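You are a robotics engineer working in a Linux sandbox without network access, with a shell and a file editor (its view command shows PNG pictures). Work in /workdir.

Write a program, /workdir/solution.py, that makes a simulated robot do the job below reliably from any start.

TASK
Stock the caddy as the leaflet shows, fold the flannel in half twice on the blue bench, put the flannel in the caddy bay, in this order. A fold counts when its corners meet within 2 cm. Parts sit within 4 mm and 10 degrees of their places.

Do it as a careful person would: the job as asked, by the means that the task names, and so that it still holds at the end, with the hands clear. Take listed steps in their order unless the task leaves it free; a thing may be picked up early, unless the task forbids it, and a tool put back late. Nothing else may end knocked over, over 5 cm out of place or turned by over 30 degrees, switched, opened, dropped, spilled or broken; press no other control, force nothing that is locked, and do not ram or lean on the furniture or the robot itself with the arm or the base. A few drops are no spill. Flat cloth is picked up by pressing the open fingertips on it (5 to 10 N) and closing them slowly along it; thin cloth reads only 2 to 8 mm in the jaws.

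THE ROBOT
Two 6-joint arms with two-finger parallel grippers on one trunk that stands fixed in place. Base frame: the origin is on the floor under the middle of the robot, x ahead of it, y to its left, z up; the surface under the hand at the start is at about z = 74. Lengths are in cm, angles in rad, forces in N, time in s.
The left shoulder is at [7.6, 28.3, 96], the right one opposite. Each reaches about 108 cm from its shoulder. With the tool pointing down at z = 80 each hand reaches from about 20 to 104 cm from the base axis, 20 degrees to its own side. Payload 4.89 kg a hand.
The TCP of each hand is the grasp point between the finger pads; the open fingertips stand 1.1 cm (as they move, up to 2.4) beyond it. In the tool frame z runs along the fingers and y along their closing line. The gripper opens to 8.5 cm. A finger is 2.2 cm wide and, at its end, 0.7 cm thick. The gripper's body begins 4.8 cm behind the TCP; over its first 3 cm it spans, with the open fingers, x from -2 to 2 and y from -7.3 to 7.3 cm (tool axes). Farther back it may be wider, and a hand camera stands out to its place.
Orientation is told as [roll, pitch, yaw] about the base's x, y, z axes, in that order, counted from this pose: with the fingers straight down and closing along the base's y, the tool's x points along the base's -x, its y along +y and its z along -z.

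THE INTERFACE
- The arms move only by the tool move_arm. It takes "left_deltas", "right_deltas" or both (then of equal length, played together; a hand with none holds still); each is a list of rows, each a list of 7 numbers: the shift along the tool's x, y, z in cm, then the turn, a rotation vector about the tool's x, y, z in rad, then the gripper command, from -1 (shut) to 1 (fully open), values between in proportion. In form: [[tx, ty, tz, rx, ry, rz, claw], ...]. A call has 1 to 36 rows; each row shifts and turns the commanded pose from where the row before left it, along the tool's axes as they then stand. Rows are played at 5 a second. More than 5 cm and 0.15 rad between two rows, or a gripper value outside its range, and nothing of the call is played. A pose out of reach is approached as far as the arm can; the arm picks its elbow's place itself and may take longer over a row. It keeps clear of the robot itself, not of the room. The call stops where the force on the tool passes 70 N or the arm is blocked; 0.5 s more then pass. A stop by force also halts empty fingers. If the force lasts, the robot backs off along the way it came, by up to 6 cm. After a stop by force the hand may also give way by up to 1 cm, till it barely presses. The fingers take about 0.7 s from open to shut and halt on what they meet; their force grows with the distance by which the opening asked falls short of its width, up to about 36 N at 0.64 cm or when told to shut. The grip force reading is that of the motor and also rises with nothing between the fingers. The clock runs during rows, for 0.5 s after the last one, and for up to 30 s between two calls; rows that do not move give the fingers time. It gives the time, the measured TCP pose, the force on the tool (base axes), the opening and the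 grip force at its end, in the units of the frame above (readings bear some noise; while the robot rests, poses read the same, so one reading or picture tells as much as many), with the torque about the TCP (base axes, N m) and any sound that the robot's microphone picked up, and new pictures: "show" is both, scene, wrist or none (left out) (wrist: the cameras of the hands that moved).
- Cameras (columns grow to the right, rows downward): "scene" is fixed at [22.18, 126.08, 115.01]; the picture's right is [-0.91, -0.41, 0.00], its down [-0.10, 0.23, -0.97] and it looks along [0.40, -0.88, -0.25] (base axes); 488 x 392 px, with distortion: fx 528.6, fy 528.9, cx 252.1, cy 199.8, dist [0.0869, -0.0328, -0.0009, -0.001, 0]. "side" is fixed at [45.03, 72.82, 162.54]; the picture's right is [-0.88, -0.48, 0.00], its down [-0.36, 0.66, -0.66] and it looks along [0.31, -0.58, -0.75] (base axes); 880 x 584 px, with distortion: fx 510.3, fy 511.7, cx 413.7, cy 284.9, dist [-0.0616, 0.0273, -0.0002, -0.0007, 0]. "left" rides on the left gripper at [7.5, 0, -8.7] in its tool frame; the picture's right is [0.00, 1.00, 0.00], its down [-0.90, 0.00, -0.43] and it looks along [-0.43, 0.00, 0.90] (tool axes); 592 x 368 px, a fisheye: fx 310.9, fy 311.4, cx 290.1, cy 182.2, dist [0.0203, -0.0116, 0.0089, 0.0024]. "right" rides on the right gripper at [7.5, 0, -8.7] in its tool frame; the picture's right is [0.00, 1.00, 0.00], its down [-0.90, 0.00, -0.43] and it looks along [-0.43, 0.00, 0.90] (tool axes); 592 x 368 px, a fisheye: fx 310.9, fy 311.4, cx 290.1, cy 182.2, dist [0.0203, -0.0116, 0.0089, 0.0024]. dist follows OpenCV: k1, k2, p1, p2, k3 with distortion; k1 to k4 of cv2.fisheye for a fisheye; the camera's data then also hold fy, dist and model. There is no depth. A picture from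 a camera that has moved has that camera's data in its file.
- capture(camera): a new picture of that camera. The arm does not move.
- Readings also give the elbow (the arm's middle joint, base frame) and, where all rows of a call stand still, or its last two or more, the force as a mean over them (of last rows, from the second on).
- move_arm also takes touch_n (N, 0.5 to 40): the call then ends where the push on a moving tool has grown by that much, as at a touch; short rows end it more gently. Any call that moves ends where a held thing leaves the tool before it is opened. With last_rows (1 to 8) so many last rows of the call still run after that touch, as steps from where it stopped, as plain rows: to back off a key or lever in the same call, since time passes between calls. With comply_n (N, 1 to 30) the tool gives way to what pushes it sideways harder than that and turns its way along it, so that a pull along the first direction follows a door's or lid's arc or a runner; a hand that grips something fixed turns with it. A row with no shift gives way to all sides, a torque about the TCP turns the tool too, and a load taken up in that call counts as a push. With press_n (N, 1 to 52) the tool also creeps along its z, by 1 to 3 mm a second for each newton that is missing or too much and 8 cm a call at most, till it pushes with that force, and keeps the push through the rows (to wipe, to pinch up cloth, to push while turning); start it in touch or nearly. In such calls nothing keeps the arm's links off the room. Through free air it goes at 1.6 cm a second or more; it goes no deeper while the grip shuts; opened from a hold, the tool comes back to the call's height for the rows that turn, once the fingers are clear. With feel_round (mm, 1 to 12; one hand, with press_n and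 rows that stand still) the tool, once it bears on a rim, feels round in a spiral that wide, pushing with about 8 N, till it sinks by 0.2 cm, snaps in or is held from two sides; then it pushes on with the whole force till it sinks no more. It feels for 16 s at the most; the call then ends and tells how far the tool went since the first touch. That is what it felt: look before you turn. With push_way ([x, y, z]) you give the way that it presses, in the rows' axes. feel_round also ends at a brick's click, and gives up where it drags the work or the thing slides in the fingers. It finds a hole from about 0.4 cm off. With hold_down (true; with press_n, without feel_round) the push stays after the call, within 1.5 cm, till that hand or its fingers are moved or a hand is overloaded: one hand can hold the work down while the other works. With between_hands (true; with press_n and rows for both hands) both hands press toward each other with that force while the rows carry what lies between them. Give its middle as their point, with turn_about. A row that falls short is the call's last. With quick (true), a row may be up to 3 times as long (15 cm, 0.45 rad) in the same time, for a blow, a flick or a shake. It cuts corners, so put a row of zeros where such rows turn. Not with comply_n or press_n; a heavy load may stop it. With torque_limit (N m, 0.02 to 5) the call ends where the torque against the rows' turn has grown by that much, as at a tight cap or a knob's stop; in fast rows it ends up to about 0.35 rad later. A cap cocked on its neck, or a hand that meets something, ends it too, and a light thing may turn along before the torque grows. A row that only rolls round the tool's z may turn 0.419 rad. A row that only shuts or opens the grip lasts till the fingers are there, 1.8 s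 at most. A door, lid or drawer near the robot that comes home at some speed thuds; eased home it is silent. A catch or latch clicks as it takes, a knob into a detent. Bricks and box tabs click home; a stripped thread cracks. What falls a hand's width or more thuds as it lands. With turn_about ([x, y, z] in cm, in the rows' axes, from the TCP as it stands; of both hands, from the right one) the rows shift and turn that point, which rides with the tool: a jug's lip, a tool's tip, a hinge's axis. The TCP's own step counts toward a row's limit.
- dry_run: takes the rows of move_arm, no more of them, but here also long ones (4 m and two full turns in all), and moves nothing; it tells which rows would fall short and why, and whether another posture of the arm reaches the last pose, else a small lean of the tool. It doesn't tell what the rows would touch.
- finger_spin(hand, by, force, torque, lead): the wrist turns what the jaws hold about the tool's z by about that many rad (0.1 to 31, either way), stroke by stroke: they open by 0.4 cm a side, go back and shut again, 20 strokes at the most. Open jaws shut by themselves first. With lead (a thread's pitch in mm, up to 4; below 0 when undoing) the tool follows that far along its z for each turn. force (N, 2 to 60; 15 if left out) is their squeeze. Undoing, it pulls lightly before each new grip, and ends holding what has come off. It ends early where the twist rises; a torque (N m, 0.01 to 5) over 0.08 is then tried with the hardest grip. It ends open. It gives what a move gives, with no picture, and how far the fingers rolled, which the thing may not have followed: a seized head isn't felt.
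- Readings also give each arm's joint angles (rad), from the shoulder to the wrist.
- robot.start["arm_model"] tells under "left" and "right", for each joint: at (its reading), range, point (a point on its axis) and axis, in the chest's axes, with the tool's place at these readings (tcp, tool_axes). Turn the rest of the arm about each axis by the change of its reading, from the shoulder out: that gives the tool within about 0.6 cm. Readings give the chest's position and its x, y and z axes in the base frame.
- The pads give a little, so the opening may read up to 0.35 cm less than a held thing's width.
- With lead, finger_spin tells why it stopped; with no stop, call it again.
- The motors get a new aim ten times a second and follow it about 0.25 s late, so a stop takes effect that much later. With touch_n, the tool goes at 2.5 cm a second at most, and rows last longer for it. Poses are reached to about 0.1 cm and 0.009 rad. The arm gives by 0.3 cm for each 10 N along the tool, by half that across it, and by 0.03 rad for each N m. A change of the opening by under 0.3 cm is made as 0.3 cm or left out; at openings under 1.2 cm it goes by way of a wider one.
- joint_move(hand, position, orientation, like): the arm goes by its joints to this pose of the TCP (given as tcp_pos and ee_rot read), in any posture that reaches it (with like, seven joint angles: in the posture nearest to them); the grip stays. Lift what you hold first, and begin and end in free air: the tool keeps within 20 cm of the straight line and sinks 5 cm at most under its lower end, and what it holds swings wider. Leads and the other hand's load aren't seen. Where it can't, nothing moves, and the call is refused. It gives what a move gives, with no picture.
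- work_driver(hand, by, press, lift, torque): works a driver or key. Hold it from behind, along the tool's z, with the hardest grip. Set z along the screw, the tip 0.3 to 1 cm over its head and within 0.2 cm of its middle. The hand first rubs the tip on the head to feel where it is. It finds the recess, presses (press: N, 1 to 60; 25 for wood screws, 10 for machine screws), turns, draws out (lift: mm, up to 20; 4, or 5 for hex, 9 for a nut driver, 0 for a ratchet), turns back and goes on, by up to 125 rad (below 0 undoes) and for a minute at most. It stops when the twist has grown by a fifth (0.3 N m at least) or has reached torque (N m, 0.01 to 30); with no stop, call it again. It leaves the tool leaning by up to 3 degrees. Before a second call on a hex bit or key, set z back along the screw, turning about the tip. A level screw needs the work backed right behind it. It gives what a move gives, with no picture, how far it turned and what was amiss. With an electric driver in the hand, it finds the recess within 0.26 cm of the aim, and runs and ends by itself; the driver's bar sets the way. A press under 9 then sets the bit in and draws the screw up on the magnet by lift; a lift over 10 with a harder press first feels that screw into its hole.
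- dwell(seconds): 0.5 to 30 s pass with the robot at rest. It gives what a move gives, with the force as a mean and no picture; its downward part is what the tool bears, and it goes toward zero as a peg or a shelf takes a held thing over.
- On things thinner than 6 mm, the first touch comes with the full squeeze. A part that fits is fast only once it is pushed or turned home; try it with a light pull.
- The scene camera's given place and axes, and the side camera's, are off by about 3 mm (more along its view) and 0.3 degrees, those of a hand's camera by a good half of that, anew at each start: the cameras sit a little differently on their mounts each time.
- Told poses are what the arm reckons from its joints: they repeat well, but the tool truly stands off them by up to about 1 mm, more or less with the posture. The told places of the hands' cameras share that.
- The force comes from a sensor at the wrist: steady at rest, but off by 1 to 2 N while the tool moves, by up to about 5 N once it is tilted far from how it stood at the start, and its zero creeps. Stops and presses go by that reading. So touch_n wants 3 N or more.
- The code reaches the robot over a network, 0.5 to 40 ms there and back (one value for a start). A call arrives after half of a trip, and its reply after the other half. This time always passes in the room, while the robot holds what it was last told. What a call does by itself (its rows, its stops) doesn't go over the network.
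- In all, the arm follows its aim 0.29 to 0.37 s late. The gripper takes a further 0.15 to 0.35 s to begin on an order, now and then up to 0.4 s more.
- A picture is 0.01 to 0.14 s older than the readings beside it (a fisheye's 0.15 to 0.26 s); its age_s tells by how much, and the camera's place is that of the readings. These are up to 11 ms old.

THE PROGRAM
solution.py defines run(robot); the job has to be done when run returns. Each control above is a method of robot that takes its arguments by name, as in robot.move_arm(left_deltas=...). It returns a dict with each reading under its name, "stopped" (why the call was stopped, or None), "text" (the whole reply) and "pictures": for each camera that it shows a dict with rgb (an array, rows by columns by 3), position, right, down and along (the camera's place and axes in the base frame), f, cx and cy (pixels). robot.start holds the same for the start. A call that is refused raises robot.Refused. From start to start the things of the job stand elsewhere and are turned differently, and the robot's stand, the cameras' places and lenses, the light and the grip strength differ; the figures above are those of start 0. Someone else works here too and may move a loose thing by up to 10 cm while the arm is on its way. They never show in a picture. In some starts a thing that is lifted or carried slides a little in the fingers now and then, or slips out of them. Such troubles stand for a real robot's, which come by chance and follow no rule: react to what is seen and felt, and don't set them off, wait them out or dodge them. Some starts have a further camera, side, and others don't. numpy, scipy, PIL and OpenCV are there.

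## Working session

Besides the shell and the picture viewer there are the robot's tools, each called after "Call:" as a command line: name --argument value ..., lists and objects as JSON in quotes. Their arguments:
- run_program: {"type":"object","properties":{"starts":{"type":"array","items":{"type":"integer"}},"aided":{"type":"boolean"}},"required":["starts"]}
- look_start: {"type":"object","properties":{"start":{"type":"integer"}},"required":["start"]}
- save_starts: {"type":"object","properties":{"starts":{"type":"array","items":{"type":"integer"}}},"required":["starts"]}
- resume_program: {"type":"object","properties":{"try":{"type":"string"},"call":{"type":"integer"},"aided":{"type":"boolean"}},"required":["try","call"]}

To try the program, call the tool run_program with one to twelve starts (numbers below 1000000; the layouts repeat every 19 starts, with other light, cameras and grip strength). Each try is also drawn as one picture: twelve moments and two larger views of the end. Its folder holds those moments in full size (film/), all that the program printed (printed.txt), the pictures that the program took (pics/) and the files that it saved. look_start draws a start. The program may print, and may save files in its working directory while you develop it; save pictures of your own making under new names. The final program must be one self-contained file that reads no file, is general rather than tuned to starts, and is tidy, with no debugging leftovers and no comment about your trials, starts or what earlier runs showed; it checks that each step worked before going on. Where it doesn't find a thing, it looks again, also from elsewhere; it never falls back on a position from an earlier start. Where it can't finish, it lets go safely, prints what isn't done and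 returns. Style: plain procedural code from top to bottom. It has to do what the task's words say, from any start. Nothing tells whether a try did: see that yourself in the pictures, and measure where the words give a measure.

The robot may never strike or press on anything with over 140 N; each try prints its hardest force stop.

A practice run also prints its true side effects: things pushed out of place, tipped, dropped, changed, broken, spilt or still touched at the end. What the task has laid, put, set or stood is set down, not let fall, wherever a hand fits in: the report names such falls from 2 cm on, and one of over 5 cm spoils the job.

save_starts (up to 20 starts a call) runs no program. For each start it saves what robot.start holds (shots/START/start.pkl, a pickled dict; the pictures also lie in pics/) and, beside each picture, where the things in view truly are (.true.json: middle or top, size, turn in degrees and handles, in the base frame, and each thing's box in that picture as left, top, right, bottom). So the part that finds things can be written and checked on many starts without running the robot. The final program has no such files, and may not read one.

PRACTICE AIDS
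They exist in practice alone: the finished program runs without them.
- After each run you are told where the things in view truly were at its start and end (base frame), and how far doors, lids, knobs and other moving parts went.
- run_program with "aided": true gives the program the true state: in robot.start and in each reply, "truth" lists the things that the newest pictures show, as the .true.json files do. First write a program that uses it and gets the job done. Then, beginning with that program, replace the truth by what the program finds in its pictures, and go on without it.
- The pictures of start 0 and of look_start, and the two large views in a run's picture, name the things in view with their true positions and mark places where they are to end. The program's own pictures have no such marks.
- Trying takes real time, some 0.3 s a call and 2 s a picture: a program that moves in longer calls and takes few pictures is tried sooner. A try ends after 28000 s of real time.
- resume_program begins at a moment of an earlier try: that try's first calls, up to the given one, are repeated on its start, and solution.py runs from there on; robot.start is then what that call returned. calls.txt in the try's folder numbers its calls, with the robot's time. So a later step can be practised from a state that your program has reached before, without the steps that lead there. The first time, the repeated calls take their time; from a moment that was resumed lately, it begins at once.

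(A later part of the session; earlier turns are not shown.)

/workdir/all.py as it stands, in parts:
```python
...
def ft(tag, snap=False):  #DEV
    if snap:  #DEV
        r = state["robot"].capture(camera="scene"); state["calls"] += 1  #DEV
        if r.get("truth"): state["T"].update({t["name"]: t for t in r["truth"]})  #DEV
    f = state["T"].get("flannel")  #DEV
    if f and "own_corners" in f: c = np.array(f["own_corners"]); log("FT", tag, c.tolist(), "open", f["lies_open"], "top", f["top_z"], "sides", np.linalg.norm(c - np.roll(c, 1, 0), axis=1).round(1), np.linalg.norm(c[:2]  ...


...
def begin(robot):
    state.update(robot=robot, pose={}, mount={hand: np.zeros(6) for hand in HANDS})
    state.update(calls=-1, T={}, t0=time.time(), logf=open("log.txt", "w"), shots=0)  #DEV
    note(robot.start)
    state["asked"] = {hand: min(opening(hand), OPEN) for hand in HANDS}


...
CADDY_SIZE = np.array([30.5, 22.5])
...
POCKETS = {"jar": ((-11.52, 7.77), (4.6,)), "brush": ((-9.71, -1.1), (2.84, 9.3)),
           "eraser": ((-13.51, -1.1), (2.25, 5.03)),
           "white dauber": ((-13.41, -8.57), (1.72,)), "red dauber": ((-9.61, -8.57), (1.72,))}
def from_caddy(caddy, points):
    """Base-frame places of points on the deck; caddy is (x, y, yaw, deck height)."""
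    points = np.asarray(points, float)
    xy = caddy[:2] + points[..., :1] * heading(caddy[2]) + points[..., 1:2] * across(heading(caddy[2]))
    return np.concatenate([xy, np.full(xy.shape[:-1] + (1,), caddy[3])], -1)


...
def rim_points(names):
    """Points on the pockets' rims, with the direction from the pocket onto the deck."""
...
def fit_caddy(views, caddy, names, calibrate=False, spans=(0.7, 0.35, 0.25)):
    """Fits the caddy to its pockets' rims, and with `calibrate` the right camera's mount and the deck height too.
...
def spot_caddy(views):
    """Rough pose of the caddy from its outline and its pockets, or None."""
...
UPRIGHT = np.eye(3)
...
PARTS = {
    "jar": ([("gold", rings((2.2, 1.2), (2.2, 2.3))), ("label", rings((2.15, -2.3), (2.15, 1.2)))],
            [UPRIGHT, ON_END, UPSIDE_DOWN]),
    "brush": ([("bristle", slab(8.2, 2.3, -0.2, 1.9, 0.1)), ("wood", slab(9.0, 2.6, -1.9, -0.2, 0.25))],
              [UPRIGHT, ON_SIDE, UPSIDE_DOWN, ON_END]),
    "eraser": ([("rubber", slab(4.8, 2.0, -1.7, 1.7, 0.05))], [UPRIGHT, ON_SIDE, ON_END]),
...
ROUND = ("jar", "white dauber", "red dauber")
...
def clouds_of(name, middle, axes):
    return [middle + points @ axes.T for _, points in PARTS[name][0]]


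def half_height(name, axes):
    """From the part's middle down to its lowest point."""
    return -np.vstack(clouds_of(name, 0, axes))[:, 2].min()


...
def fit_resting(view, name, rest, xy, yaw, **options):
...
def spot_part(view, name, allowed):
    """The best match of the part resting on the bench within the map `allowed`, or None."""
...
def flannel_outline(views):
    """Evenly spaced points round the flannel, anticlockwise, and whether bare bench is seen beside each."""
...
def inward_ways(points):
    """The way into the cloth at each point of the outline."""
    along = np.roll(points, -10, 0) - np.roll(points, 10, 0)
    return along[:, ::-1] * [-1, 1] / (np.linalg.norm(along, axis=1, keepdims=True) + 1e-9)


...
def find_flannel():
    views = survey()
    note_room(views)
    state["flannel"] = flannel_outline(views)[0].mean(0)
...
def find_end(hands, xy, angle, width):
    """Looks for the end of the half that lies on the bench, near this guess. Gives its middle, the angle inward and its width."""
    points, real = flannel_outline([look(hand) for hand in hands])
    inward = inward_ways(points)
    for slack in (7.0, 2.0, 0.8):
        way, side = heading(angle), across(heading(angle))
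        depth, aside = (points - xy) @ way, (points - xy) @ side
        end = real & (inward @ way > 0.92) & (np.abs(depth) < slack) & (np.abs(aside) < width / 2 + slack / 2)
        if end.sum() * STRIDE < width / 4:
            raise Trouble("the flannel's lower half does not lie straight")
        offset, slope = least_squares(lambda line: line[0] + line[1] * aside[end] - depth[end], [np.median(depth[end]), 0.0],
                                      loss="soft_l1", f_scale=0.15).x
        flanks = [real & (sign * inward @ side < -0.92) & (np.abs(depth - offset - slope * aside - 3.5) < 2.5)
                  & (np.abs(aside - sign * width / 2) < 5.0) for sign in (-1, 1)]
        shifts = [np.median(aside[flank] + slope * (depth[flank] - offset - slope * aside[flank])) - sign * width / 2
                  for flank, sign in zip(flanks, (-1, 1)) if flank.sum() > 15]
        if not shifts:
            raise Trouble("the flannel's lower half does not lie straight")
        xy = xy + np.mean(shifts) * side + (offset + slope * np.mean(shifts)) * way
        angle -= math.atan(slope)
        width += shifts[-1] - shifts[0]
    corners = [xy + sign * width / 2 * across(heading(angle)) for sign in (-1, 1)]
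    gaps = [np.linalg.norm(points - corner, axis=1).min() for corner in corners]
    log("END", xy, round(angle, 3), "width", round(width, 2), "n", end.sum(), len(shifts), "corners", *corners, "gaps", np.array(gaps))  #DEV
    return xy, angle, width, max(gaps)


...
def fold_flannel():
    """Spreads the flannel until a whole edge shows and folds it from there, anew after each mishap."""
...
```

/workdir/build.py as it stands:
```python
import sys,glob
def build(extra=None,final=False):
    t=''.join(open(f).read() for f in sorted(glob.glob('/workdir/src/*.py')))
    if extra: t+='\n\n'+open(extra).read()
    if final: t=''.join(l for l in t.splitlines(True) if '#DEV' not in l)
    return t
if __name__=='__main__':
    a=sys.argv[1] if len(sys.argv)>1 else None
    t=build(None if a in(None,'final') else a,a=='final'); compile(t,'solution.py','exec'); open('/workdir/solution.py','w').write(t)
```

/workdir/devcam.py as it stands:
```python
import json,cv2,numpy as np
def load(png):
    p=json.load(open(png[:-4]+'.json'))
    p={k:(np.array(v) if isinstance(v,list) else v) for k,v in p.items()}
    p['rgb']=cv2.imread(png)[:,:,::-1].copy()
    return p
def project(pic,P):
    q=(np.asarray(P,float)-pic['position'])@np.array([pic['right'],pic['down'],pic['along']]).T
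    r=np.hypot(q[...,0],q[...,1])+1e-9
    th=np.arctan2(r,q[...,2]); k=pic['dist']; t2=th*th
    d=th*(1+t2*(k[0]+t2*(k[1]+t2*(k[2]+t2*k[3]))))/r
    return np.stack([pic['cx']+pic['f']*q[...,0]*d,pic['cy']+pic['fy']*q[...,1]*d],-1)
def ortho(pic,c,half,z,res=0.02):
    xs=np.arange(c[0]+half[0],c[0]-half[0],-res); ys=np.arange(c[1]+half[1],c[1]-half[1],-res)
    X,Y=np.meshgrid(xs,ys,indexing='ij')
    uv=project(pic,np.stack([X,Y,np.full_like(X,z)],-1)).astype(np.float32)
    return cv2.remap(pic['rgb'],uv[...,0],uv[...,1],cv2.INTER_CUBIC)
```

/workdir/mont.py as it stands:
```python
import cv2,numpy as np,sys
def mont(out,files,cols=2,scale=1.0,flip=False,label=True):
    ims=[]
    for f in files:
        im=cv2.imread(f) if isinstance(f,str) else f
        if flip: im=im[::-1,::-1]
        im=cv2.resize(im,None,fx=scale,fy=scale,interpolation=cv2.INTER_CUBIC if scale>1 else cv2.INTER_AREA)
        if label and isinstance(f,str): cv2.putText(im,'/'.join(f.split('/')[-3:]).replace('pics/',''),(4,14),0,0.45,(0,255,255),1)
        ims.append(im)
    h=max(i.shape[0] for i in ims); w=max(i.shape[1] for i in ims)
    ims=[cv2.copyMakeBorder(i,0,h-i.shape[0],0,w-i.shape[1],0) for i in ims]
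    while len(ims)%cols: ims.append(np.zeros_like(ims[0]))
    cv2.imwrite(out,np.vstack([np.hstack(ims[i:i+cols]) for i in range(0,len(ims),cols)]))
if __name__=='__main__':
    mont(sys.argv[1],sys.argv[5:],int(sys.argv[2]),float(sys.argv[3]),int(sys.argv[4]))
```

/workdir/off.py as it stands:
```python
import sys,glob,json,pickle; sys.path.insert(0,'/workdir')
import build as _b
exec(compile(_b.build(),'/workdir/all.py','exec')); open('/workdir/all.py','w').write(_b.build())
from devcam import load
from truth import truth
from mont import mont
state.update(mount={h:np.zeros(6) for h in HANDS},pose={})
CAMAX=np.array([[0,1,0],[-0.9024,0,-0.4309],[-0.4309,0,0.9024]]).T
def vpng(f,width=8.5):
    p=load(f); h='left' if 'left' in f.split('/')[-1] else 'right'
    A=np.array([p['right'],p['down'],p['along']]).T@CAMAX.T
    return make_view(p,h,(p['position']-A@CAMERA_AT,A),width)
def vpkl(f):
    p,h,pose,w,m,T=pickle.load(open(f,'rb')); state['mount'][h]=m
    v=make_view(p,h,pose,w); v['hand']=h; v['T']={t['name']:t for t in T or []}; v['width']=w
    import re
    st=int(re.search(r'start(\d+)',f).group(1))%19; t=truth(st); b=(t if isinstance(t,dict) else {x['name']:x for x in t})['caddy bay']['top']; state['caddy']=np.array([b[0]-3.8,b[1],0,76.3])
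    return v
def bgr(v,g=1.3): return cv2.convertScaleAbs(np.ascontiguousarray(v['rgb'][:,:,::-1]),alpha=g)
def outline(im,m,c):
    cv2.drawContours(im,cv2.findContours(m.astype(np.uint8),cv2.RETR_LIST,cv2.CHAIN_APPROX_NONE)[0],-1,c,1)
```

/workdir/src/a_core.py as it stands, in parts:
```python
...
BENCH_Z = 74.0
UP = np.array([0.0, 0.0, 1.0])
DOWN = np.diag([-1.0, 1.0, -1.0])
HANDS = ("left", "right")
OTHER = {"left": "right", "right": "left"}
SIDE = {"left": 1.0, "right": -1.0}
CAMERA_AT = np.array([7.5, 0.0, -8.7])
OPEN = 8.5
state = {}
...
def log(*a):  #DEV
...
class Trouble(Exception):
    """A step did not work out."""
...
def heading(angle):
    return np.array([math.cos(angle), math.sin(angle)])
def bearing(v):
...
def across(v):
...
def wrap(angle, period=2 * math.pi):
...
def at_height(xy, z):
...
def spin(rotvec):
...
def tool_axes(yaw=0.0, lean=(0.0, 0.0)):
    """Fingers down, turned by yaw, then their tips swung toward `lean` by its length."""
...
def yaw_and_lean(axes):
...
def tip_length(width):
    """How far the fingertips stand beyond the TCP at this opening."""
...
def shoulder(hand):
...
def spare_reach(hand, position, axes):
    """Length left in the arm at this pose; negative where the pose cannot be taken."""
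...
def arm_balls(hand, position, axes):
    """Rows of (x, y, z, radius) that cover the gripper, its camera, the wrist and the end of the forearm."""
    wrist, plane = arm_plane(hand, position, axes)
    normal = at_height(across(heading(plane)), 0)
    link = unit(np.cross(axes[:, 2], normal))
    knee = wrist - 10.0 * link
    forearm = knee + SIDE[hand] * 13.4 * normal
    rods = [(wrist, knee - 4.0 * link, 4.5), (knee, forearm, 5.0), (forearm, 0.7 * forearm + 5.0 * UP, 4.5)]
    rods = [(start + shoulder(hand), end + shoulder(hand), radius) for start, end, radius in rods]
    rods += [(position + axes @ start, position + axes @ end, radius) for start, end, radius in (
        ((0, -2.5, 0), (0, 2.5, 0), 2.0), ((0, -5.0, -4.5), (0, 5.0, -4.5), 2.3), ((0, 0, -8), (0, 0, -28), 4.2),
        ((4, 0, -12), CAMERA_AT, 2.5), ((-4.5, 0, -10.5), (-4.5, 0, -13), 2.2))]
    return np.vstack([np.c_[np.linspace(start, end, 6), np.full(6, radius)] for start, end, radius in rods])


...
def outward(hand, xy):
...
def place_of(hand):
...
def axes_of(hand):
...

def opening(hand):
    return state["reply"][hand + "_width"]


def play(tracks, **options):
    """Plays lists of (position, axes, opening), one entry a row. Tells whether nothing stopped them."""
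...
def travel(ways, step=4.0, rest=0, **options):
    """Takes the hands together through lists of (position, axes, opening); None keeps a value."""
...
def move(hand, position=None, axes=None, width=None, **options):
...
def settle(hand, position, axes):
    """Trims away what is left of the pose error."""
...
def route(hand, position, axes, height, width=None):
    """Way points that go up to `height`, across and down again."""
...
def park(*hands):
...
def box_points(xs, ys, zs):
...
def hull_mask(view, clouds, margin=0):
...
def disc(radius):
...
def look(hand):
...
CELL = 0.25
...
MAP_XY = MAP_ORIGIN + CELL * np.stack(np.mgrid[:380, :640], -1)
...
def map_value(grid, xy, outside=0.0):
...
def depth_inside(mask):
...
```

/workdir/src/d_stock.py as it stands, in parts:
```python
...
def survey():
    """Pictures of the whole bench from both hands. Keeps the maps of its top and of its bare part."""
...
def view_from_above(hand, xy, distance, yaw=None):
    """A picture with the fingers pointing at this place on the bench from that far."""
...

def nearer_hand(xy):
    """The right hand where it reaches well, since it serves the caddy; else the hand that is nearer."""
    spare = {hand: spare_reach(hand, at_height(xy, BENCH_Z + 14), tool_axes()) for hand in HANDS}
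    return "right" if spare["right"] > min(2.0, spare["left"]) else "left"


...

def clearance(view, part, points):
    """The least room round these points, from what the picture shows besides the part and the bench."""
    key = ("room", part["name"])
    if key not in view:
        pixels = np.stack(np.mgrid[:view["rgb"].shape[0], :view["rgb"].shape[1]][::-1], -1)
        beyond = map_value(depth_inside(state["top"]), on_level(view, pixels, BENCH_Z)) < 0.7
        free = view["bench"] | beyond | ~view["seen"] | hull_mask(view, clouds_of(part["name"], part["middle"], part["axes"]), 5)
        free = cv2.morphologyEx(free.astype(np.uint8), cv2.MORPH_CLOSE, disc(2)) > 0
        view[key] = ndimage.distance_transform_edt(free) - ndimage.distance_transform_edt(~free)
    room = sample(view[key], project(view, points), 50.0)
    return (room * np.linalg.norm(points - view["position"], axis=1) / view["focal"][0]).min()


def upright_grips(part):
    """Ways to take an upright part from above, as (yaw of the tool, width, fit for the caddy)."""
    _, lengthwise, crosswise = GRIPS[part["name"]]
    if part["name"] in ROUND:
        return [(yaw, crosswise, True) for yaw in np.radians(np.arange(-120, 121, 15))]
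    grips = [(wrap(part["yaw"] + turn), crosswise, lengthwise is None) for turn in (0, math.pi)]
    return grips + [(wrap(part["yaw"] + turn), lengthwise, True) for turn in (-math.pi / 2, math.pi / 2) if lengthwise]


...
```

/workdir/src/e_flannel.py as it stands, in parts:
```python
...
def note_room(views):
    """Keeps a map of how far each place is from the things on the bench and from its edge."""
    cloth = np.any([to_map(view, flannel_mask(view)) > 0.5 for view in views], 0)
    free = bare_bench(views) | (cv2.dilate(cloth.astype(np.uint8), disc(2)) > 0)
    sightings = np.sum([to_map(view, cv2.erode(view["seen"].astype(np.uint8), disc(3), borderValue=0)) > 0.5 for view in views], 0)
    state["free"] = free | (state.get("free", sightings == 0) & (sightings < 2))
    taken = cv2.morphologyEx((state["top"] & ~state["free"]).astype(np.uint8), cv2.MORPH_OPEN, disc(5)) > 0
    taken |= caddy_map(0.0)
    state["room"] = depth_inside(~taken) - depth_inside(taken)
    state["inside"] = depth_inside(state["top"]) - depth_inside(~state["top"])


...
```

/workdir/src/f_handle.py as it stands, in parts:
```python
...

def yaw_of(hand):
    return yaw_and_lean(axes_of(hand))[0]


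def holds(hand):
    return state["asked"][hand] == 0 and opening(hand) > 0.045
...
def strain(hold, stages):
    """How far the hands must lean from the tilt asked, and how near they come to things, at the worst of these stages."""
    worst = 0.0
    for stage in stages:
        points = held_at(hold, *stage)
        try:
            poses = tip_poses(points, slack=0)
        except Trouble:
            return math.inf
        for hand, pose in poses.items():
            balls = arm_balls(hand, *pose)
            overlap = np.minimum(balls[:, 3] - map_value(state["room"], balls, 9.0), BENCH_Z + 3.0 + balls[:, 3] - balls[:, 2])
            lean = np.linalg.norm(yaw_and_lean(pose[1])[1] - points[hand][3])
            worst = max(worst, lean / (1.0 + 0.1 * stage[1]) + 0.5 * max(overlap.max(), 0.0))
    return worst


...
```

```bash
cd /workdir; f(){ grep -E "TROUBLE|close|pregrasp|held|left the tool|grip " $1/log.txt | sed -n "$2" | cut -c1-200; }; f runs/011_start12 1,9p; echo; grep -B9 -m1 TROUBLE runs/011_start12/log.txt | cut -c1-200; echo; grep -B4 -m1 "TROUBLE the grip on the white" runs/011_start12/log.txt | cut -c1-200; echo;  grep -B3 -m1 TROUBLE runs/011_start2/log.txt | cut -c1-200; grep -A12 -m1 TROUBLE runs/011_start2/log.txt | grep -E "close|spotted"| cut -c1-200; echo; grep -B6 -m1 TROUBLE runs/011_start4/log.txt | cut -c1-200;  grep -B3 -m1 TROUBLE runs/005_start1/log.txt | cut -c1-200
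```

```text
[35|18|66] close jar (array([82.04, 41.62, 76.3 ]), np.float64(0.87), array([0., 0., 1.]))
[35|18|66] grip (np.float64(1.8907300918301275), (np.float64(0.2617993877991494), array([0., 0.]), 4.4, 2.0, False))
[37|20|68] pregrasp jar [82.01 41.6  76.3 ] 0.015 0.85 first [82.04 41.62 76.3 ] 0.026
[50|29|79] TROUBLE the grip on the jar failed
[52|33|85] close jar (array([89.15, 44.91, 76.3 ]), np.float64(0.8), array([0., 0., 1.]))
[54|35|88] close jar (array([89.1, 45. , 76.3]), np.float64(0.86), array([0., 0., 1.]))
[54|35|88] grip (np.float64(1.8907300918301275), (np.float64(0.2617993877991494), array([0., 0.]), 4.4, 2.0, False))
[56|37|91] pregrasp jar [89.08 44.93 76.3 ] 0.016 0.86 first [89.1 45.  76.3] 0.026
[63|42|101] held {'name': 'jar', 'width': 4.36, 'middle': array([ 0.01, -0.  ,  2.52]), 'lean': 0.00200000900000975, 'turn': 0.0}

[38|21|70]    mv left [82.04 41.62 81.84] err [0.03 0.02 0.03] 0.002 ypl [0.26 0.   0.  ] F [0.1, 0.1, 0.2] w 6.45 0.0   
[40|22|71]    mv left [82.06 41.63 78.83] err [0.05 0.03 0.02] 0.003 ypl [ 0.26 -0.   -0.  ] F [-0.3, -0.1, 0.6] w 6.45 0.0  {'touch_n': 6.0} 
[42|23|72]    mv left [82.06 41.63 78.79] err [ 0.05  0.03 -0.02] 0.002 ypl [0.26 0.   0.  ] F [-0.2, -0.2, 0.5] w 6.45 0.0   
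[42|24|73]    mv left [81.93 41.56 78.8 ] err [-0.08 -0.04 -0.01] 0.002 ypl [0.26 0.   0.  ] F [0.2, 0.1, 0.3] w 6.45 0.1   
[44|25|73]    mv left [81.99 41.53 78.78] err [-0.02 -0.07 -0.03] 0.003 ypl [ 0.26 -0.   -0.  ] F [0.2, 0.2, 0.3] w 6.45 0.0   
[44|26|74]    mv left [82.04 41.64 78.8 ] err [ 0.03  0.04 -0.01] 0.011 ypl [ 0.27  0.01 -0.  ] F [0.0, -0.2, 0.3] w 6.45 0.0   
[48|27|77]    mv left [82.04 41.64 78.8 ] err [0. 0. 0.] 0.000 ypl [ 0.27  0.01 -0.  ] F [0.0, -0.3, 0.2] w 0.0 26.7   
[49|28|78]    mv left [82.04 41.64 78.8 ] err [0. 0. 0.] 0.000 ypl [ 0.27  0.01 -0.  ] F [0.1, -0.5, 0.3] w 6.4 0.1   
[50|29|79]    mv left [82.01 41.64 84.4 ] err [-0.03  0.02  0.09] 0.006 ypl [0.27 0.   0.  ] F [-0.1, -0.5, 0.2] w 6.4 0.0   
[50|29|79] TROUBLE the grip on the jar failed

[272|192|378]    mv right [75.47  0.18 76.53] err [ 0.04 -0.03  0.01] 0.008 ypl [0.26 0.01 0.01] F [-0.1, -0.7, 0.5] w 4.4 0.1   
[274|193|382]    mv right [75.47  0.18 76.53] err [0. 0. 0.] 0.000 ypl [0.26 0.01 0.01] F [-0.1, -0.6, 0.5] w 1.52 36.6   
[276|194|383]    mv right [75.47  0.18 76.54] err [0.   0.   0.01] 0.000 ypl [0.26 0.01 0.01] F [-0.1, -0.7, 0.6] w 4.4 0.1   
[277|195|385]    mv right [75.35  0.2  82.01] err [-0.05 -0.   -0.01] 0.000 ypl [0.26 0.01 0.01] F [0.3, -0.5, -0.5] w 4.4 0.0   
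[277|195|385] TROUBLE the grip on the white dauber failed

[135|87|202] held {'name': 'brush', 'width': 2.32, 'middle': array([-0.06,  0.  ,  3.31]), 'lean': -0.0020000490008697624, 'turn': 0.0}
[135|88|204]    look right
[139|89|207]    mv right [ 67.84 -39.86  87.03] err [-0.01  0.05  0.02] 0.006 ypl [ 1.56 -0.    0.  ] F [-0.3, 0.3, -0.4] w 0.0 32.9   
[139|89|207] TROUBLE the brush slipped out of the fingers
[142|93|214] close brush (array([70.1 , -7.88, 75.3 ]), np.float64(0.66), array([0., 1., 0.]))
[144|95|218] close brush (array([70.12, -7.85, 75.3 ]), np.float64(0.65), array([0., 1., 0.]))

[130|85|189]    mv right [59.9  -0.17 79.15] err [ 0.02 -0.04  0.02] 0.005 ypl [ 1.57 -0.   -0.  ] F [0.6, 0.6, 0.2] w 4.37 0.3   
[131|86|190]    mv right [59.85 -0.1  79.14] err [-0.03  0.03  0.01] 0.009 ypl [1.56 0.01 0.  ] F [0.5, -0.1, 0.5] w 4.37 0.0   
[132|87|191]    mv right [59.91 -0.19 79.15] err [ 0.03 -0.06  0.02] 0.006 ypl [ 1.57  0.   -0.  ] F [0.8, -0.5, 0.5] w 4.37 0.0   
[135|88|192]    mv right [59.91 -0.19 79.15] err [0. 0. 0.] 0.000 ypl [ 1.57  0.   -0.  ] F [0.8, -0.5, 0.7] w 0.0 26.4   
[136|89|193]    mv right [59.91 -0.19 79.15] err [0. 0. 0.] 0.000 ypl [ 1.57  0.   -0.  ] F [0.5, -0.5, 0.6] w 4.29 0.0   
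[137|90|194]    mv right [59.83 -0.22 83.63] err [-0.06 -0.01 -0.1 ] 0.002 ypl [ 1.57  0.   -0.01] F [0.2, 0.1, 0.1] w 4.29 0.1   
[137|90|194] TROUBLE the grip on the brush failed
[74|49|80] held {'name': 'jar', 'width': 4.39, 'middle': array([0.08, 0.  , 2.46]), 'lean': 0.005000062499609356, 'turn': 0.0}
[74|50|81]    look right
[77|51|85]    mv right [ 70.41 -30.45  86.54] err [ 0.    0.02 -0.02] 0.003 ypl [-0.   -0.01  0.  ] F [0.0, -0.4, 0.1] w 0.0 13.0   
[77|51|85] TROUBLE the jar slipped out of the fingers
```

```bash
cd /workdir; python3 - <<'EOF'
def sub(f, a, b, n=1):
    t=open(f).read(); assert t.count(a)>=1, (f,a); open(f,'w').write(t.replace(a,b) if n==0 else t.replace(a,b,n))
sub('src/a_core.py','''        ((0, -2.5, 0), (0, 2.5, 0), 2.0), ((0, -5.0, -4.5), (0, 5.0, -4.5), 2.3), ((0, 0, -8), (0, 0, -28), 4.2),
        ((4, 0, -12), CAMERA_AT, 2.5), ((-4.5, 0, -10.5), (-4.5, 0, -13), 2.2))]''','''        ((0, -5.0, -4.5), (0, 5.0, -4.5), 2.3), ((0, 0, -8), (0, 0, -28), 4.2), ((4, 0, -12), CAMERA_AT, 2.5),
        ((-4.5, 0, -10.5), (-4.5, 0, -13), 2.2), ((0, -2.5, 0), (0, 2.5, 0), 2.0))]''')
sub('src/a_core.py','"""Rows of (x, y, z, radius) that cover the gripper, its camera, the wrist and the end of the forearm."""','"""Rows of (x, y, z, radius) that cover the end of the forearm, the wrist, the gripper and, in the last six, the fingers."""')
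open('src/a_core.py','a').write('''
def note_things(free):
    """Keeps maps of how far each place is from what takes up the bench's top, and from its edge."""
    taken = cv2.morphologyEx((state["top"] & ~free).astype(np.uint8), cv2.MORPH_OPEN, disc(5)) > 0
    taken |= caddy_map(0.0)
    state["room"] = depth_inside(~taken) - depth_inside(taken)
    state["inside"] = depth_inside(state["top"]) - depth_inside(~state["top"])


def overlap(balls, height):
    """How deep these balls reach into the bench, or into things of this height on it."""
    low = balls[:, 2] - balls[:, 3] - BENCH_Z
    things = np.minimum(balls[:, 3] - map_value(state["room"], balls, 9.0), height - low)
    bench = np.minimum(balls[:, 3] + map_value(state["inside"], balls, -9.0), -low)
    return max(things.max(), bench.max(), 0.0)


''')
t=open('src/a_core.py').read().replace('* CELL\n\n\ndef note_things','* CELL\n\n\ndef note_things'); open('src/a_core.py','w').write(t)
sub('src/e_flannel.py','''    taken = cv2.morphologyEx((state["top"] & ~state["free"]).astype(np.uint8), cv2.MORPH_OPEN, disc(5)) > 0
    taken |= caddy_map(0.0)
    state["room"] = depth_inside(~taken) - depth_inside(taken)
    state["inside"] = depth_inside(state["top"]) - depth_inside(~state["top"])
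''','''    note_things(state["free"])
''')
sub('src/e_flannel.py','"""Keeps a map of how far each place is from the things on the bench and from its edge."""','"""Maps the things on the bench other than the flannel."""')
sub('src/f_handle.py','''            balls = arm_balls(hand, *pose)
            overlap = np.minimum(balls[:, 3] - map_value(state["room"], balls, 9.0), BENCH_Z + 3.0 + balls[:, 3] - balls[:, 2])
''','')
sub('src/f_handle.py','0.5 * max(overlap.max(), 0.0))','0.5 * overlap(arm_balls(hand, *pose), 3.0))')

t=open('src/d_stock.py').read()
a=t.index('def nearer_hand(')
head=t[:a]
b=t.index('def clearance('); c=t.index('def upright_grips(')
clear=t[b:c]
new=head+'''def hand_for(xy, swap):
    """The right hand where it reaches well, since it serves the caddy; with `swap` the other one, if it reaches."""
    spare = {hand: spare_reach(hand, at_height(xy, BENCH_Z + 14), tool_axes()) for hand in HANDS}
    hand = "right" if spare["right"] > min(2.0, spare["left"]) and xy[1] < 25.0 else "left"
    return OTHER[hand] if swap and spare[OTHER[hand]] > 0 and SIDE[hand] * xy[1] < 30.0 else hand


def measure_caddy(views, empty):
    """Finds the caddy by its empty pockets. While all are empty, they also calibrate the right camera."""
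    caddy = spot_caddy(views)
    if caddy is None:
        raise Trouble("the caddy is not in sight")
    park("left")
    close = []
    for turn, height in ((-1.3, 9.0), (0.0, 19.0), (0.0, 9.0), (1.55, 9.0)):
        yaw = wrap(caddy[2] + turn)
        position = from_caddy(caddy, (-11.5, 0.0)) + at_height(2.5 * heading(yaw), height)
        if spare_reach("right", position, tool_axes(yaw)) > 0:
            travel({"right": route("right", position, tool_axes(yaw), position[2], OPEN)}, step=4.8, rest=3)
            close.append(look("right"))
    if not close:
        raise Trouble("the caddy is out of reach")
    caddy = fit_caddy(close, caddy, empty, spans=(1.0, 0.6))[0]
    caddy, mount, agreeing = fit_caddy(close, caddy, empty, calibrate=len(empty) == len(POCKETS))
    log("caddy", caddy, mount * [1, 1, 1, 57, 57, 57], agreeing, state["T"].get("caddy bay"))  #DEV
    if agreeing < 0.25 * len(rim_points(empty)[0]):
        raise Trouble("the caddy's pockets are not clear in the pictures")
    state["caddy"], state["mount"]["right"] = caddy, mount
    note_things(state["bare"])


def caddy_map(margin):
    local = (MAP_XY - state["caddy"][:2]) @ np.array([heading(state["caddy"][2]), across(heading(state["caddy"][2]))]).T
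    return (np.abs(local) < CADDY_SIZE / 2 + margin).all(-1)


def part_on_bench(view, name):
    return spot_part(view, name, (state["inside"] > -2.0) & ~caddy_map(-1.0))


def spot_parts(views, names):
    """Notes where the pictures show these parts on the bench."""
    for name in names:
        found = [part for part in (part_on_bench(view, name) for view in views) if part]
        state["spotted"][name] = [part["middle"][:2] for part in sorted(found, key=lambda part: -part["match"])]
        log("spotted", name, [(p["middle"], round(p["match"], 2)) for p in found])  #DEV


def find_part(name, swap):
    """Looks closely at the part where it was last seen, else seeks it anew. Gives the hand, the part and the picture."""
    for _ in range(3):
        for _ in range(8):
            if not state["spotted"][name]:
                break
            xy = state["spotted"][name].pop(0)
            hand = hand_for(xy, swap)
            park(OTHER[hand])
            view = view_from_above(hand, xy, 16.0)
            part = part_on_bench(view, name)
            log("close", name, part and (part["middle"], round(part["match"], 2), part["rest"][2]))  #DEV
            if part and part["match"] > 0.4:
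                state["spotted"][name] = [part["middle"][:2]]
                if np.linalg.norm(part["middle"][:2] - xy) < 3:
                    return hand, part, view
        spot_parts(survey(), [name])
        note_things(state["bare"])
    raise Trouble(f"the {name} is not in sight")


# ---------------------------------------------------------------- handling the parts

# How far below the top the fingertips take an upright part, and the widths that the jaws meet along its x, y and z.
GRIPS = {"jar": (2.0, (4.4, 4.4, None)), "brush": (1.1, (None, 2.4, 3.8)), "eraser": (1.2, (4.8, 2.0, None)),
         "white dauber": (2.0, (2.4, 2.4, None)), "red dauber": (2.0, (2.4, 2.4, None))}
CARRY = 8.0
TALLEST = 6.5
POCKET_DEPTH = 1.85


'''+clear+'''def turns_to_go(name, axes):
    """How many quarter turns in the jaws it takes to stand the part upright."""
    rise = abs(axes[2, 2]) if name == "eraser" else axes[2, 2]
    return 0 if rise > 0.9 else 2 if rise < -0.9 or (name == "brush" and abs(axes[2, 1]) > 0.9) else 1


def upright_grips(hand, part):
    """Ways to take an upright part from above: the tool's axes, the fingertips' place, the width, and how the part is to rest next."""
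    depth, (lengthwise, crosswise, _) = GRIPS[part["name"]]
    tips = part["middle"] + UP * (half_height(part["name"], UPRIGHT) - depth)
    if part["name"] in ROUND:
        ways = [(yaw, crosswise, True) for yaw in np.radians(np.arange(-120, 121, 15))]
    else:
        ways = [(wrap(part["yaw"] + turn), crosswise, lengthwise is None) for turn in (0, math.pi)]
        ways += [(wrap(part["yaw"] + turn), lengthwise, True) for turn in (-math.pi / 2, math.pi / 2) if lengthwise]
    for yaw, width, fits in ways:
        along = heading(yaw) * np.sign(heading(yaw) @ outward(hand, tips))
        for lean in (0.0, 0.15, 0.3, 0.45):
            final = fits and hand == "right" and lean == 0
            yield {"axes": tool_axes(yaw, lean * along), "tips": tips, "width": width, "next": None if final else UPRIGHT,
                   "merit": (1.2 if final else 0.5 * fits * (width < 3)) - 3 * lean}


def lying_grips(hand, part):
    """Ways to take a fallen part: aslant, to give it a quarter turn toward upright, or from above, only to bring it into the open."""
    name, axes = part["name"], part["axes"]
    for index, width in enumerate(GRIPS[name][1]):
        for hinge in (axes[:, index], -axes[:, index]) if width and abs(axes[2, index]) < 0.05 else ():
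            turned = spin(hinge * math.pi / 2) @ axes
            if turns_to_go(name, turned) >= turns_to_go(name, axes):
                continue
            top = np.cross(UP, hinge)
            if name in ROUND:
                point = part["middle"] + axes[:, 2] * (half_height(name, UPRIGHT) - 1.0)
            else:
                point = part["middle"] + UP * min(half_height(name, axes) - 1.1, 3.0) + top * min(half_height(name, turned) - 0.8, 3.0)
            for slant, facing in ((0.6, 1), (0.95, -1), (0.0, 1), (0.0, -1)):
                tool = tool_axes(bearing(-facing * top), -slant * top[:2])
                depth = min(0.8, (point[2] - BENCH_Z - 0.25 - 1.1 * math.sin(slant)) / math.cos(slant))
                crowding = overlap(arm_balls(hand, point - (2.2 - depth) * tool[:, 2], tool)[:-6], TALLEST) if slant else 0.0
                if depth > 0.2 or not slant or (name not in ROUND and depth > 0):
                    yield {"axes": tool, "tips": point + depth * tool[:, 2], "width": width, "merit": 2.0 * (slant > 0) - 0.5 * slant - 2 * crowding,
                           "next": (UPRIGHT if turned[2, 2] > 0.9 else turned) if slant else axes}


def choose_grip(hand, part, view):
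    """The grip in reach that has the most merit and room for the fingers."""
    best = (-math.inf, None)
    for grip in (upright_grips if part["rest"] is UPRIGHT else lying_grips)(hand, part):
        axes, width = grip["axes"], grip["width"]
        position = grip["tips"] - axes[:, 2] * tip_length(width)
        if min(spare_reach(hand, position + UP * rise, axes) for rise in (0, CARRY)) < 0.3:
            continue
        for spare in (2.0, 1.2):
            half = (width + spare) / 2
            fingers = box_points((-1.1, 0, 1.1), (-half - 0.9, -half, half, half + 0.9), (2.3, 1.0))
            room = min(clearance(view, part, position + fingers @ axes.T), 0.5)
            score = grip["merit"] + 3 * room + 0.2 * spare - 0.15 * abs(yaw_and_lean(axes)[0] - 0.2)
            if score > best[0]:
                best = (score, {**grip, "spare": spare})
    if best[1] is None:
        raise Trouble(f"the {part['name']} is out of reach")
    log("grip", round(best[0], 2), np.r_[yaw_and_lean(best[1]["axes"])], best[1]["tips"], best[1]["width"], best[1]["spare"], best[1]["next"] is None or best[1]["next"][2])  #DEV
    return best[1]


def pick_part(hand, part, grip):
    """Takes the part and lifts it. Gives how it sits in the hand."""
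    name, axes, width, spare = part["name"], grip["axes"], grip["width"], grip["spare"]
    depth = part["middle"][2] + half_height(name, part["axes"]) - grip["tips"][2]
    above = grip["tips"] - axes[:, 2] * tip_length(width) + UP * (depth + 3.5)
    travel({hand: route(hand, above, axes, BENCH_Z + 14, OPEN)}, rest=2)
    seen = fit_resting(look(hand), name, part["rest"], part["middle"][:2], part["yaw"], rounds=3)
    log("pregrasp", name, seen["middle"], round(seen["yaw"], 3), round(seen["match"], 2), "first", part["middle"], round(part["yaw"], 3))  #DEV
    if seen["match"] < 0.3 or np.linalg.norm(seen["middle"] - part["middle"]) > 1.0:
        raise Trouble(f"the {name} is not where it was")
    any_yaw = name in ROUND and abs(part["axes"][2, 2]) > 0.9
    turn = spin(UP * (0.0 if any_yaw else seen["yaw"] - part["yaw"]))
    axes = turn @ axes
    position = seen["middle"] + turn @ (grip["tips"] - part["middle"]) - axes[:, 2] * tip_length(width)
    move(hand, position + UP * (depth + 1.5), axes, width + spare, rest=1)
    if not move(hand, position, axes, step=0.5, touch_n=6.0):
        raise Trouble(f"the fingers met something beside the {name}")
    settle(hand, position, axes)
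    play({hand: [(*state["pose"][hand], opened) for opened in (width + spare / 2, width + 0.1, width - 0.4, 0.0, 0.0)]})
    held = {"name": name, "width": opening(hand), "middle": axes.T @ (seen["middle"] - place_of(hand)) * [1, 0, 1],
            "axes": axes.T @ turn @ part["axes"]}
    if abs(opening(hand) - width + 0.1) > 0.5:
        move(hand, width=width + spare, rest=2)
        raise Trouble(f"the grip on the {name} failed")
    look(hand)  #DEV
    move(hand, position + UP * CARRY, step=2.5, rest=1)
    check_held(hand, held)
    log("held", held["width"], held["middle"])  #DEV
    return held


def carrying_pose(held, foot, part_axes):
    """The tool's pose that rests the held part on the point `foot`, turned as given."""
    axes = part_axes @ held["axes"].T
    return foot + UP * half_height(held["name"], part_axes) - axes @ held["middle"], axes


def check_held(hand, held):
    if abs(opening(hand) - held["width"]) > 0.5:
        state["spotted"][held["name"]] = [place_of(hand)[:2]]
        raise Trouble(f"the {held['name']} slipped out of the fingers")


def let_go(hand, held, spare):
    position, axes = state["pose"][hand]
    play({hand: [(position, axes, held["width"] + share * spare) for share in (0.5, 1.0, 1.0)]})
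    move(hand, position + UP * 4.0, step=1.2)


def free_spot():
    """A bare place on the bench that both hands reach."""
    room = np.minimum(np.minimum(state["room"], state["inside"]), 10.0)
    far = np.max([np.linalg.norm(MAP_XY - shoulder(hand)[:2], axis=-1) for hand in HANDS], 0)
    score = room - 0.05 * far - 5 * np.maximum(far - 87, 0)
    return MAP_XY[np.unravel_index(score.argmax(), score.shape)]


def set_down(hand, held, rest):
    """Rests the held part in the open, turned so that it is easy to take again."""
    name, xy, options = held["name"], free_spot(), []
    for yaw in np.radians(np.arange(0, 360, 15)):
        part_axes = spin(yaw * UP) @ rest
        position, axes = carrying_pose(held, at_height(xy, BENCH_Z), part_axes)
        if min(spare_reach(hand, position + UP * rise, axes) for rise in (0, CARRY)) > 0.5:
            part = {"name": name, "middle": at_height(xy, BENCH_Z + half_height(name, rest)), "axes": part_axes}
            merits = [grip["merit"] for grip in lying_grips("right", part) if spare_reach("right", grip["tips"], grip["axes"]) > 3.0]
            options.append((max(merits, default=0.0) - 2 * overlap(arm_balls(hand, position, axes)[:-6], TALLEST)
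                            - 0.2 * abs(yaw_and_lean(axes)[0] - yaw_of(hand)) - 0.2 * abs(yaw_and_lean(axes)[0]), position, axes))
    if not options:
        raise Trouble(f"there is no place in reach for the {name}")
    _, position, axes = max(options, key=lambda option: option[0])
    state["spotted"][name] = [xy]
    height = max(position[2] + CARRY, place_of(hand)[2])
    travel({hand: [(at_height(place_of(hand), height),), (at_height(position, height), axes), (position + UP * 1.5,)]}, step=3.0, rest=1)
    check_held(hand, held)
    look(hand)  #DEV
    move(hand, position - UP * 0.6, axes, step=0.25, touch_n=3.0)
    log("set down at", xy, place_of(hand) - position, np.r_[yaw_and_lean(axes)], round(_, 2))  #DEV
    let_go(hand, held, 2.0)


def insert(held, empty):
    """Sets the held part into its pocket, feeling round for it where it does not sink in at once."""
    name, caddy = held["name"], state["caddy"]
    askew = bearing((DOWN @ held["axes"])[:, 0])
    turn = 0.0 if name in ROUND else wrap(math.pi / 2 - askew - 0.1, math.pi) + 0.1
    if abs(turn) > 1 and yaw_of("right") < caddy[2]:
        turn -= math.pi
    position, axes = carrying_pose(held, from_caddy(caddy, POCKETS[name][0]), spin((caddy[2] + turn + askew) * UP))
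    watch = position + at_height(4.5 * heading(caddy[2] + turn), 5.5)
    travel({"right": [(at_height(watch, max(watch[2], place_of("right")[2])), axes), (watch,)]}, step=3.0, rest=3)
    check_held("right", held)
    view = look("right")
    view["seen"] &= ~hull_mask(view, clouds_of(name, place_of("right") + axes @ held["middle"], axes @ held["axes"]), 12)
    caddy, _, agreeing = fit_caddy([view], caddy, empty)
    log("caddy again", caddy - state["caddy"], agreeing)  #DEV
    if agreeing < 15:
        state["caddy lost"] = True
        raise Trouble("the caddy is not where it was")
    foot = from_caddy(caddy, POCKETS[name][0])
    position, axes = carrying_pose(held, foot, spin((caddy[2] + turn + askew) * UP))
    travel({"right": [(position + UP * 5.5, axes), (position + UP * 1.2,)]}, step=2.0, rest=1)
    look("right")  #DEV
    offsets = [np.zeros(2)] + [radius * heading(angle) for radius, count in ((0.16, 6), (0.32, 8))
                               for angle in np.linspace(0, 2 * math.pi, count, endpoint=False)]
    start = 0.4
    for offset in offsets:
        aim = position + at_height(offset, 0.0)
        if not move("right", aim + UP * start, axes, step=0.4, touch_n=6.0):
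            start = place_of("right")[2] - position[2] + 0.4
        settle("right", aim + UP * start, axes)
        check_held("right", held)
        move("right", aim - UP * 2.4, axes, step=0.2, touch_n=4.0)
        sunk = position[2] - place_of("right")[2]
        log("insert", name, offset, "sunk", round(sunk, 2))  #DEV
        check_held("right", held)
        if sunk > 0.8:
            let_go("right", held, 0.9)
            return foot
        start = max(start, 0.4 - sunk)
        move("right", aim + UP * start, step=0.5)
    raise Trouble(f"the {name} does not go into its pocket")


def press_home(name, foot):
    """Feels with the shut fingertips for the part's top, and presses it down where it stands proud."""
    top = foot + UP * (2 * half_height(name, UPRIGHT) - POCKET_DEPTH + tip_length(0.0))
    travel({"right": [(top + UP * 2.5, None, 0.0)]}, rest=3)
    for force in (4.0, 15.0):
        move("right", top - UP * 0.8, step=0.3, touch_n=force)
        proud = place_of("right")[2] - top[2]
        log("proud", name, round(proud, 2))  #DEV
        move("right", top + UP * 2.5, step=1.5)
        if proud < 0.3:
            break
    if abs(proud) > 0.55:
        raise Trouble(f"the {name} does not sit in its pocket")


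def stock(name, empty):
    """Brings one part into its pocket, by way of the open bench where it has to be stood up or taken afresh."""
    failures = 0
    for _ in range(14):
        hand, held = "right", None
        try:
            if state.pop("caddy lost", False):
                measure_caddy(survey(), empty)
            hand, part, view = find_part(name, swap=failures % 3 == 2)
            grip = choose_grip(hand, part, view)
            held = pick_part(hand, part, grip)
            if grip["next"] is None:
                press_home(name, insert(held, empty))
                return
            set_down(hand, held, grip["next"])
            failures = 0
        except Trouble as trouble:
            log("TROUBLE", trouble); look(hand); state["robot"].capture(camera="scene"); state["calls"] += 1  #DEV
            failures += 1
            move(hand, at_height(place_of(hand), max(place_of(hand)[2], BENCH_Z + 14)), step=2.0)
            if held and state["asked"][hand] == 0 and abs(opening(hand) - held["width"]) < 0.5:
                set_down(hand, held, part["axes"])
            if failures > 5 or "sight" in str(trouble):
                raise
    raise Trouble(f"the {name} is not in the caddy")


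def stock_caddy():
    views = survey()
    names = list(PARTS)
    measure_caddy(views, names)
    state["spotted"] = {}
    spot_parts(views, names)
    for index, name in enumerate(names):
        stock(name, names[index:])


'''
open('src/d_stock.py','w').write(new)
t=open('src/f_handle.py').read()
y='''def yaw_of(hand):
    return yaw_and_lean(axes_of(hand))[0]


'''
open('src/f_handle.py','w').write(t.replace(y,''))
sub('src/a_core.py','def opening(hand):',y+'def opening(hand):')
EOF
tail -25 src/a_core.py; python3 -c "
from off import *
print(len(rim_points(list(POCKETS))[0]), [len(rim_points([n])[0]) for n in POCKETS])"; grep -h "^\S* caddy " runs/011_start*/log.txt | cut -c1-130 | head -24 | awk 'NR%2'
```

```text
    bare = np.any([to_map(view, view["bench"]) > 0.5 for view in views], 0).astype(np.uint8)
    return cv2.morphologyEx(cv2.morphologyEx(bare, cv2.MORPH_CLOSE, disc(1)), cv2.MORPH_OPEN, disc(2)) > 0


def depth_inside(mask):
    return ndimage.distance_transform_edt(mask) * CELL



def note_things(free):
    """Keeps maps of how far each place is from what takes up the bench's top, and from its edge."""
    taken = cv2.morphologyEx((state["top"] & ~free).astype(np.uint8), cv2.MORPH_OPEN, disc(5)) > 0
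    taken |= caddy_map(0.0)
    state["room"] = depth_inside(~taken) - depth_inside(taken)
    state["inside"] = depth_inside(state["top"]) - depth_inside(~state["top"])


def overlap(balls, height):
    """How deep these balls reach into the bench, or into things of this height on it."""
    low = balls[:, 2] - balls[:, 3] - BENCH_Z
    things = np.minimum(balls[:, 3] - map_value(state["room"], balls, 9.0), height - low)
    bench = np.minimum(balls[:, 3] + map_value(state["inside"], balls, -9.0), -low)
    return max(things.max(), bench.max(), 0.0)


194 [48, 58, 38, 25, 25]
[19|15|29] caddy [ 82.55 -43.08   0.    76.3 ] [-0.02 -0.21 -0.06 -0.16 -0.01 -0.01] 175.5 {'name': 'caddy bay', 'top': [86.2, -43
[146|100|193] caddy again [ 0.   -0.02 -0.    0.  ] 57.0
[223|154|279] caddy again [ 0.01 -0.02 -0.    0.  ] 50.0
[20|15|28] caddy [ 77.33 -38.22   0.    76.3 ] [-0.07 -0.15 -0.32 -0.06  0.16  0.02] 175.25 {'name': 'caddy bay', 'top': [81.2, -3
[139|93|197] caddy again [-0.02 -0.01 -0.    0.  ] 56.0
[19|15|27] caddy [ 87.36 -38.17   0.    76.3 ] [-0.    0.08  0.03  0.07  0.33  0.01] 173.75 {'name': 'caddy bay', 'top': [91.2, -3
[147|96|188] caddy again [-0.02  0.04  0.    0.  ] 56.0
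[233|157|284] caddy again [-0.01 -0.05 -0.    0.  ] 50.0
[19|15|29] caddy [ 87.45 -33.09   0.    76.3 ] [ 0.07 -0.31  0.4  -0.19  0.14  0.02] 175.0 {'name': 'caddy bay', 'top': [91.2, -33
[164|113|236] caddy again [-0.    0.04  0.    0.  ] 55.0
[19|15|26] caddy [ 77.54 -43.29  -0.    76.3 ] [ 0.05  0.    0.17 -0.28  0.01  0.01] 172.75 {'name': 'caddy bay', 'top': [81.2, -4
[19|15|26] caddy [ 82.57 -38.14  -0.    76.3 ] [ 0.06 -0.07 -0.27 -0.08  0.09  0.02] 175.75 {'name': 'caddy bay', 'top': [86.2, -3
```

```bash
cd /workdir; python3 - <<'EOF'
def sub(f, a, b, n=1):
    t=open(f).read(); assert t.count(a)>=1, (f,a); open(f,'w').write(t.replace(a,b) if n==0 else t.replace(a,b,n))
sub('src/a_core.py','* CELL\n\n\n\ndef note_things','* CELL\n\n\ndef note_things')
sub('src/d_stock.py','point = part["middle"] + axes[:, 2] * (half_height(name, UPRIGHT) - 1.0)','point = part["middle"] + (axes[:, 2] if turned[2, 2] > 0.9 else UP) * (half_height(name, UPRIGHT) - 1.0)')
sub('src/h_fold.py','''    points, real = flannel_outline([look(hand) for hand in hands])
    inward = inward_ways(points)
''','''    outlines = [flannel_outline([look(hand)]) for hand in hands]
    points, real, inward = map(np.concatenate, zip(*[(*outline, inward_ways(outline[0])) for outline in outlines]))
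''')
EOF
cat > dev/m2.py <<'EOF'
import os, random, re, traceback
def run(robot):
    global pick_part
    begin(robot)
    S = int(re.search(r"start(\d+)", os.getcwd()).group(1)) if re.search(r"start(\d+)", os.getcwd()) else int(abs(place_of("left")[0]) * 100)
    log("cwd", os.getcwd(), S)
    rnd = random.Random(S); real_pick = pick_part; done = set()
    def dropping(hand, part, grip):
        held = real_pick(hand, part, grip)
        if part["name"] not in done and grip["next"] is None:
            done.add(part["name"]); xy = free_spot()
            move(hand, at_height(xy, place_of(hand)[2]), tool_axes(rnd.uniform(-1, 1), rnd.uniform(0.3, 0.8) * heading(rnd.uniform(-1.5, 1.5))))
            move(hand, width=OPEN, rest=5); log("DROPPED", part["name"]); check_held(hand, held)
        return held
    if S % 2: pick_part = dropping
    try:
        stock_caddy()
    except Trouble as t:
        log("STOCKFAIL", t)
    state["rounds"] = 7 if S % 2 == 0 else 5
    try:
        find_flannel()
        box, way, corner = fold_flannel()
        log("FOLDED"); ft("folded")
        view_from_above("right", box[0], 14.0)
    except Trouble as t:
        log("END", t); ft("trouble", True)
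    except Exception:
        log("CRASH", traceback.format_exc())
EOF
python3 build.py dev/m2.py; python3 - <<'EOF'
from off import *
import time
S=pickle.load(open('runs/014_start0/s0309.pkl','rb')); state.update(S); state['logf']=sys.stdout; state['reply']={'time':0}; state['t0']=time.time()
vs=[vpkl(f'runs/030_start0/v{n:04d}.pkl') for n in (327,328)]
import all as A
it=iter(vs); look=lambda h: next(it)
find_end(HANDS,np.array([86.,-12]),-3.64,33.)
state['pose']={h:(np.array([70,0,90.]),tool_axes()) for h in HANDS}
for name in PARTS:
  for rest in PARTS[name][1]:
    part={'name':name,'middle':at_height([75,-15],74+half_height(name,rest)),'axes':spin(2.5*UP)@rest,'rest':rest,'yaw':2.5}
    if rest is not UPRIGHT:
        print(name,rest[2].round(1),[(round(g['merit'],1),round(g['tips'][2]-74,1),g['width'],turns_to_go(name,g['next'])) for g in lying_grips('right',part) if g['merit']!=0])
EOF
grep -c . solution.py; head -3 runs/030_start0/log.txt | cut -c1-100
```

```text
1476
[498|310|1]    mv left [ 74.34  -4.36 109.02] err [ 0.02 -0.04  0.02] 0.006 ypl [-0.    0.04 -0.02] 
[498|310|1]    mv right [ 75.82 -27.29 109.15] err [ 0.03 -0.01 -0.  ] 0.007 ypl [0.01 0.   0.01] F 
[498|311|2]    look leftTraceback (most recent call last):
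  File "<stdin>", line 7, in <module>
  File "/workdir/all.py", line 1590, in find_end
    outlines = [flannel_outline([look(hand)]) for hand in hands]
                                 ~~~~^^^^^^
  File "/workdir/all.py", line 328, in look
    reply = state["robot"].capture(camera=hand)
            ~~~~~^^^^^^^^^
KeyError: 'robot'
```

```bash
cd /workdir; python3 - <<'EOF'
from off import *
import time, off
S=pickle.load(open('runs/014_start0/s0309.pkl','rb')); state.update(S); state['logf']=sys.stdout; state['reply']={'time':0}; state['t0']=time.time()
vs=[vpkl(f'runs/030_start0/v{n:04d}.pkl') for n in (327,328)]
it=iter(vs); off.look=lambda h: next(it)
find_end(HANDS,np.array([86.,-12]),-3.64,33.)
state['pose']={h:(np.array([70,0,90.]),tool_axes()) for h in HANDS}
for name in PARTS:
  for rest in PARTS[name][1]:
    part={'name':name,'middle':at_height([75,-15],74+half_height(name,rest)),'axes':spin(2.5*UP)@rest,'rest':rest,'yaw':2.5}
    if rest is not UPRIGHT:
        print(name,rest[2].round(1),[(float(round(g['merit'],1)),float(round(g['tips'][2]-74,1)),g['width'],turns_to_go(name,g['next'])) for g in lying_grips('right',part) if g['merit']!=0])
EOF
```

```text
[0|309|0] END [ 87.62 -13.32] -3.609 width 33.44 n 250 2 corners [95.15  1.6 ] [ 80.08 -28.25] gaps [0.76 2.11]
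jar [-1.  0.  0.] [(1.7, 1.5, 4.4, 0), (1.5, 1.7, 4.4, 0)]
jar [ 0.  0. -1.] [(1.7, 2.9, 4.4, 1), (1.5, 3.1, 4.4, 1), (1.7, 2.9, 4.4, 1), (1.5, 3.1, 4.4, 1), (1.7, 2.9, 4.4, 1), (1.5, 3.1, 4.4, 1), (1.7, 2.9, 4.4, 1), (1.5, 3.1, 4.4, 1)]
brush [0. 1. 0.] [(1.7, 0.9, 3.8, 1), (1.5, 1.1, 3.8, 1), (1.7, 0.9, 3.8, 1), (1.5, 1.1, 3.8, 1)]
brush [ 0.  0. -1.] [(1.7, 2.0, 2.4, 1), (1.5, 2.2, 2.4, 1), (1.7, 2.0, 2.4, 1), (1.5, 2.2, 2.4, 1)]
brush [-1.  0.  0.] [(1.7, 6.8, 2.4, 0), (1.5, 7.0, 2.4, 0)]
eraser [0. 1. 0.] [(1.7, 0.9, 4.8, 0), (1.7, 0.9, 4.8, 0)]
eraser [-1.  0.  0.] [(1.7, 3.0, 2.0, 0), (1.5, 3.2, 2.0, 0), (1.7, 3.0, 2.0, 0), (1.5, 3.2, 2.0, 0)]
white dauber [-1.   0.   0.1] [(1.7, 0.9, 2.4, 0)]
white dauber [ 0.  0. -1.] [(1.7, 4.2, 2.4, 1), (1.5, 4.4, 2.4, 1), (1.7, 4.2, 2.4, 1), (1.5, 4.4, 2.4, 1), (1.7, 4.2, 2.4, 1), (1.5, 4.4, 2.4, 1), (1.7, 4.2, 2.4, 1), (1.5, 4.4, 2.4, 1)]
red dauber [-1.   0.   0.1] [(1.7, 0.9, 2.4, 0)]
red dauber [ 0.  0. -1.] [(1.7, 4.2, 2.4, 1), (1.5, 4.4, 2.4, 1), (1.7, 4.2, 2.4, 1), (1.5, 4.4, 2.4, 1), (1.7, 4.2, 2.4, 1), (1.5, 4.4, 2.4, 1), (1.7, 4.2, 2.4, 1), (1.5, 4.4, 2.4, 1)]
```

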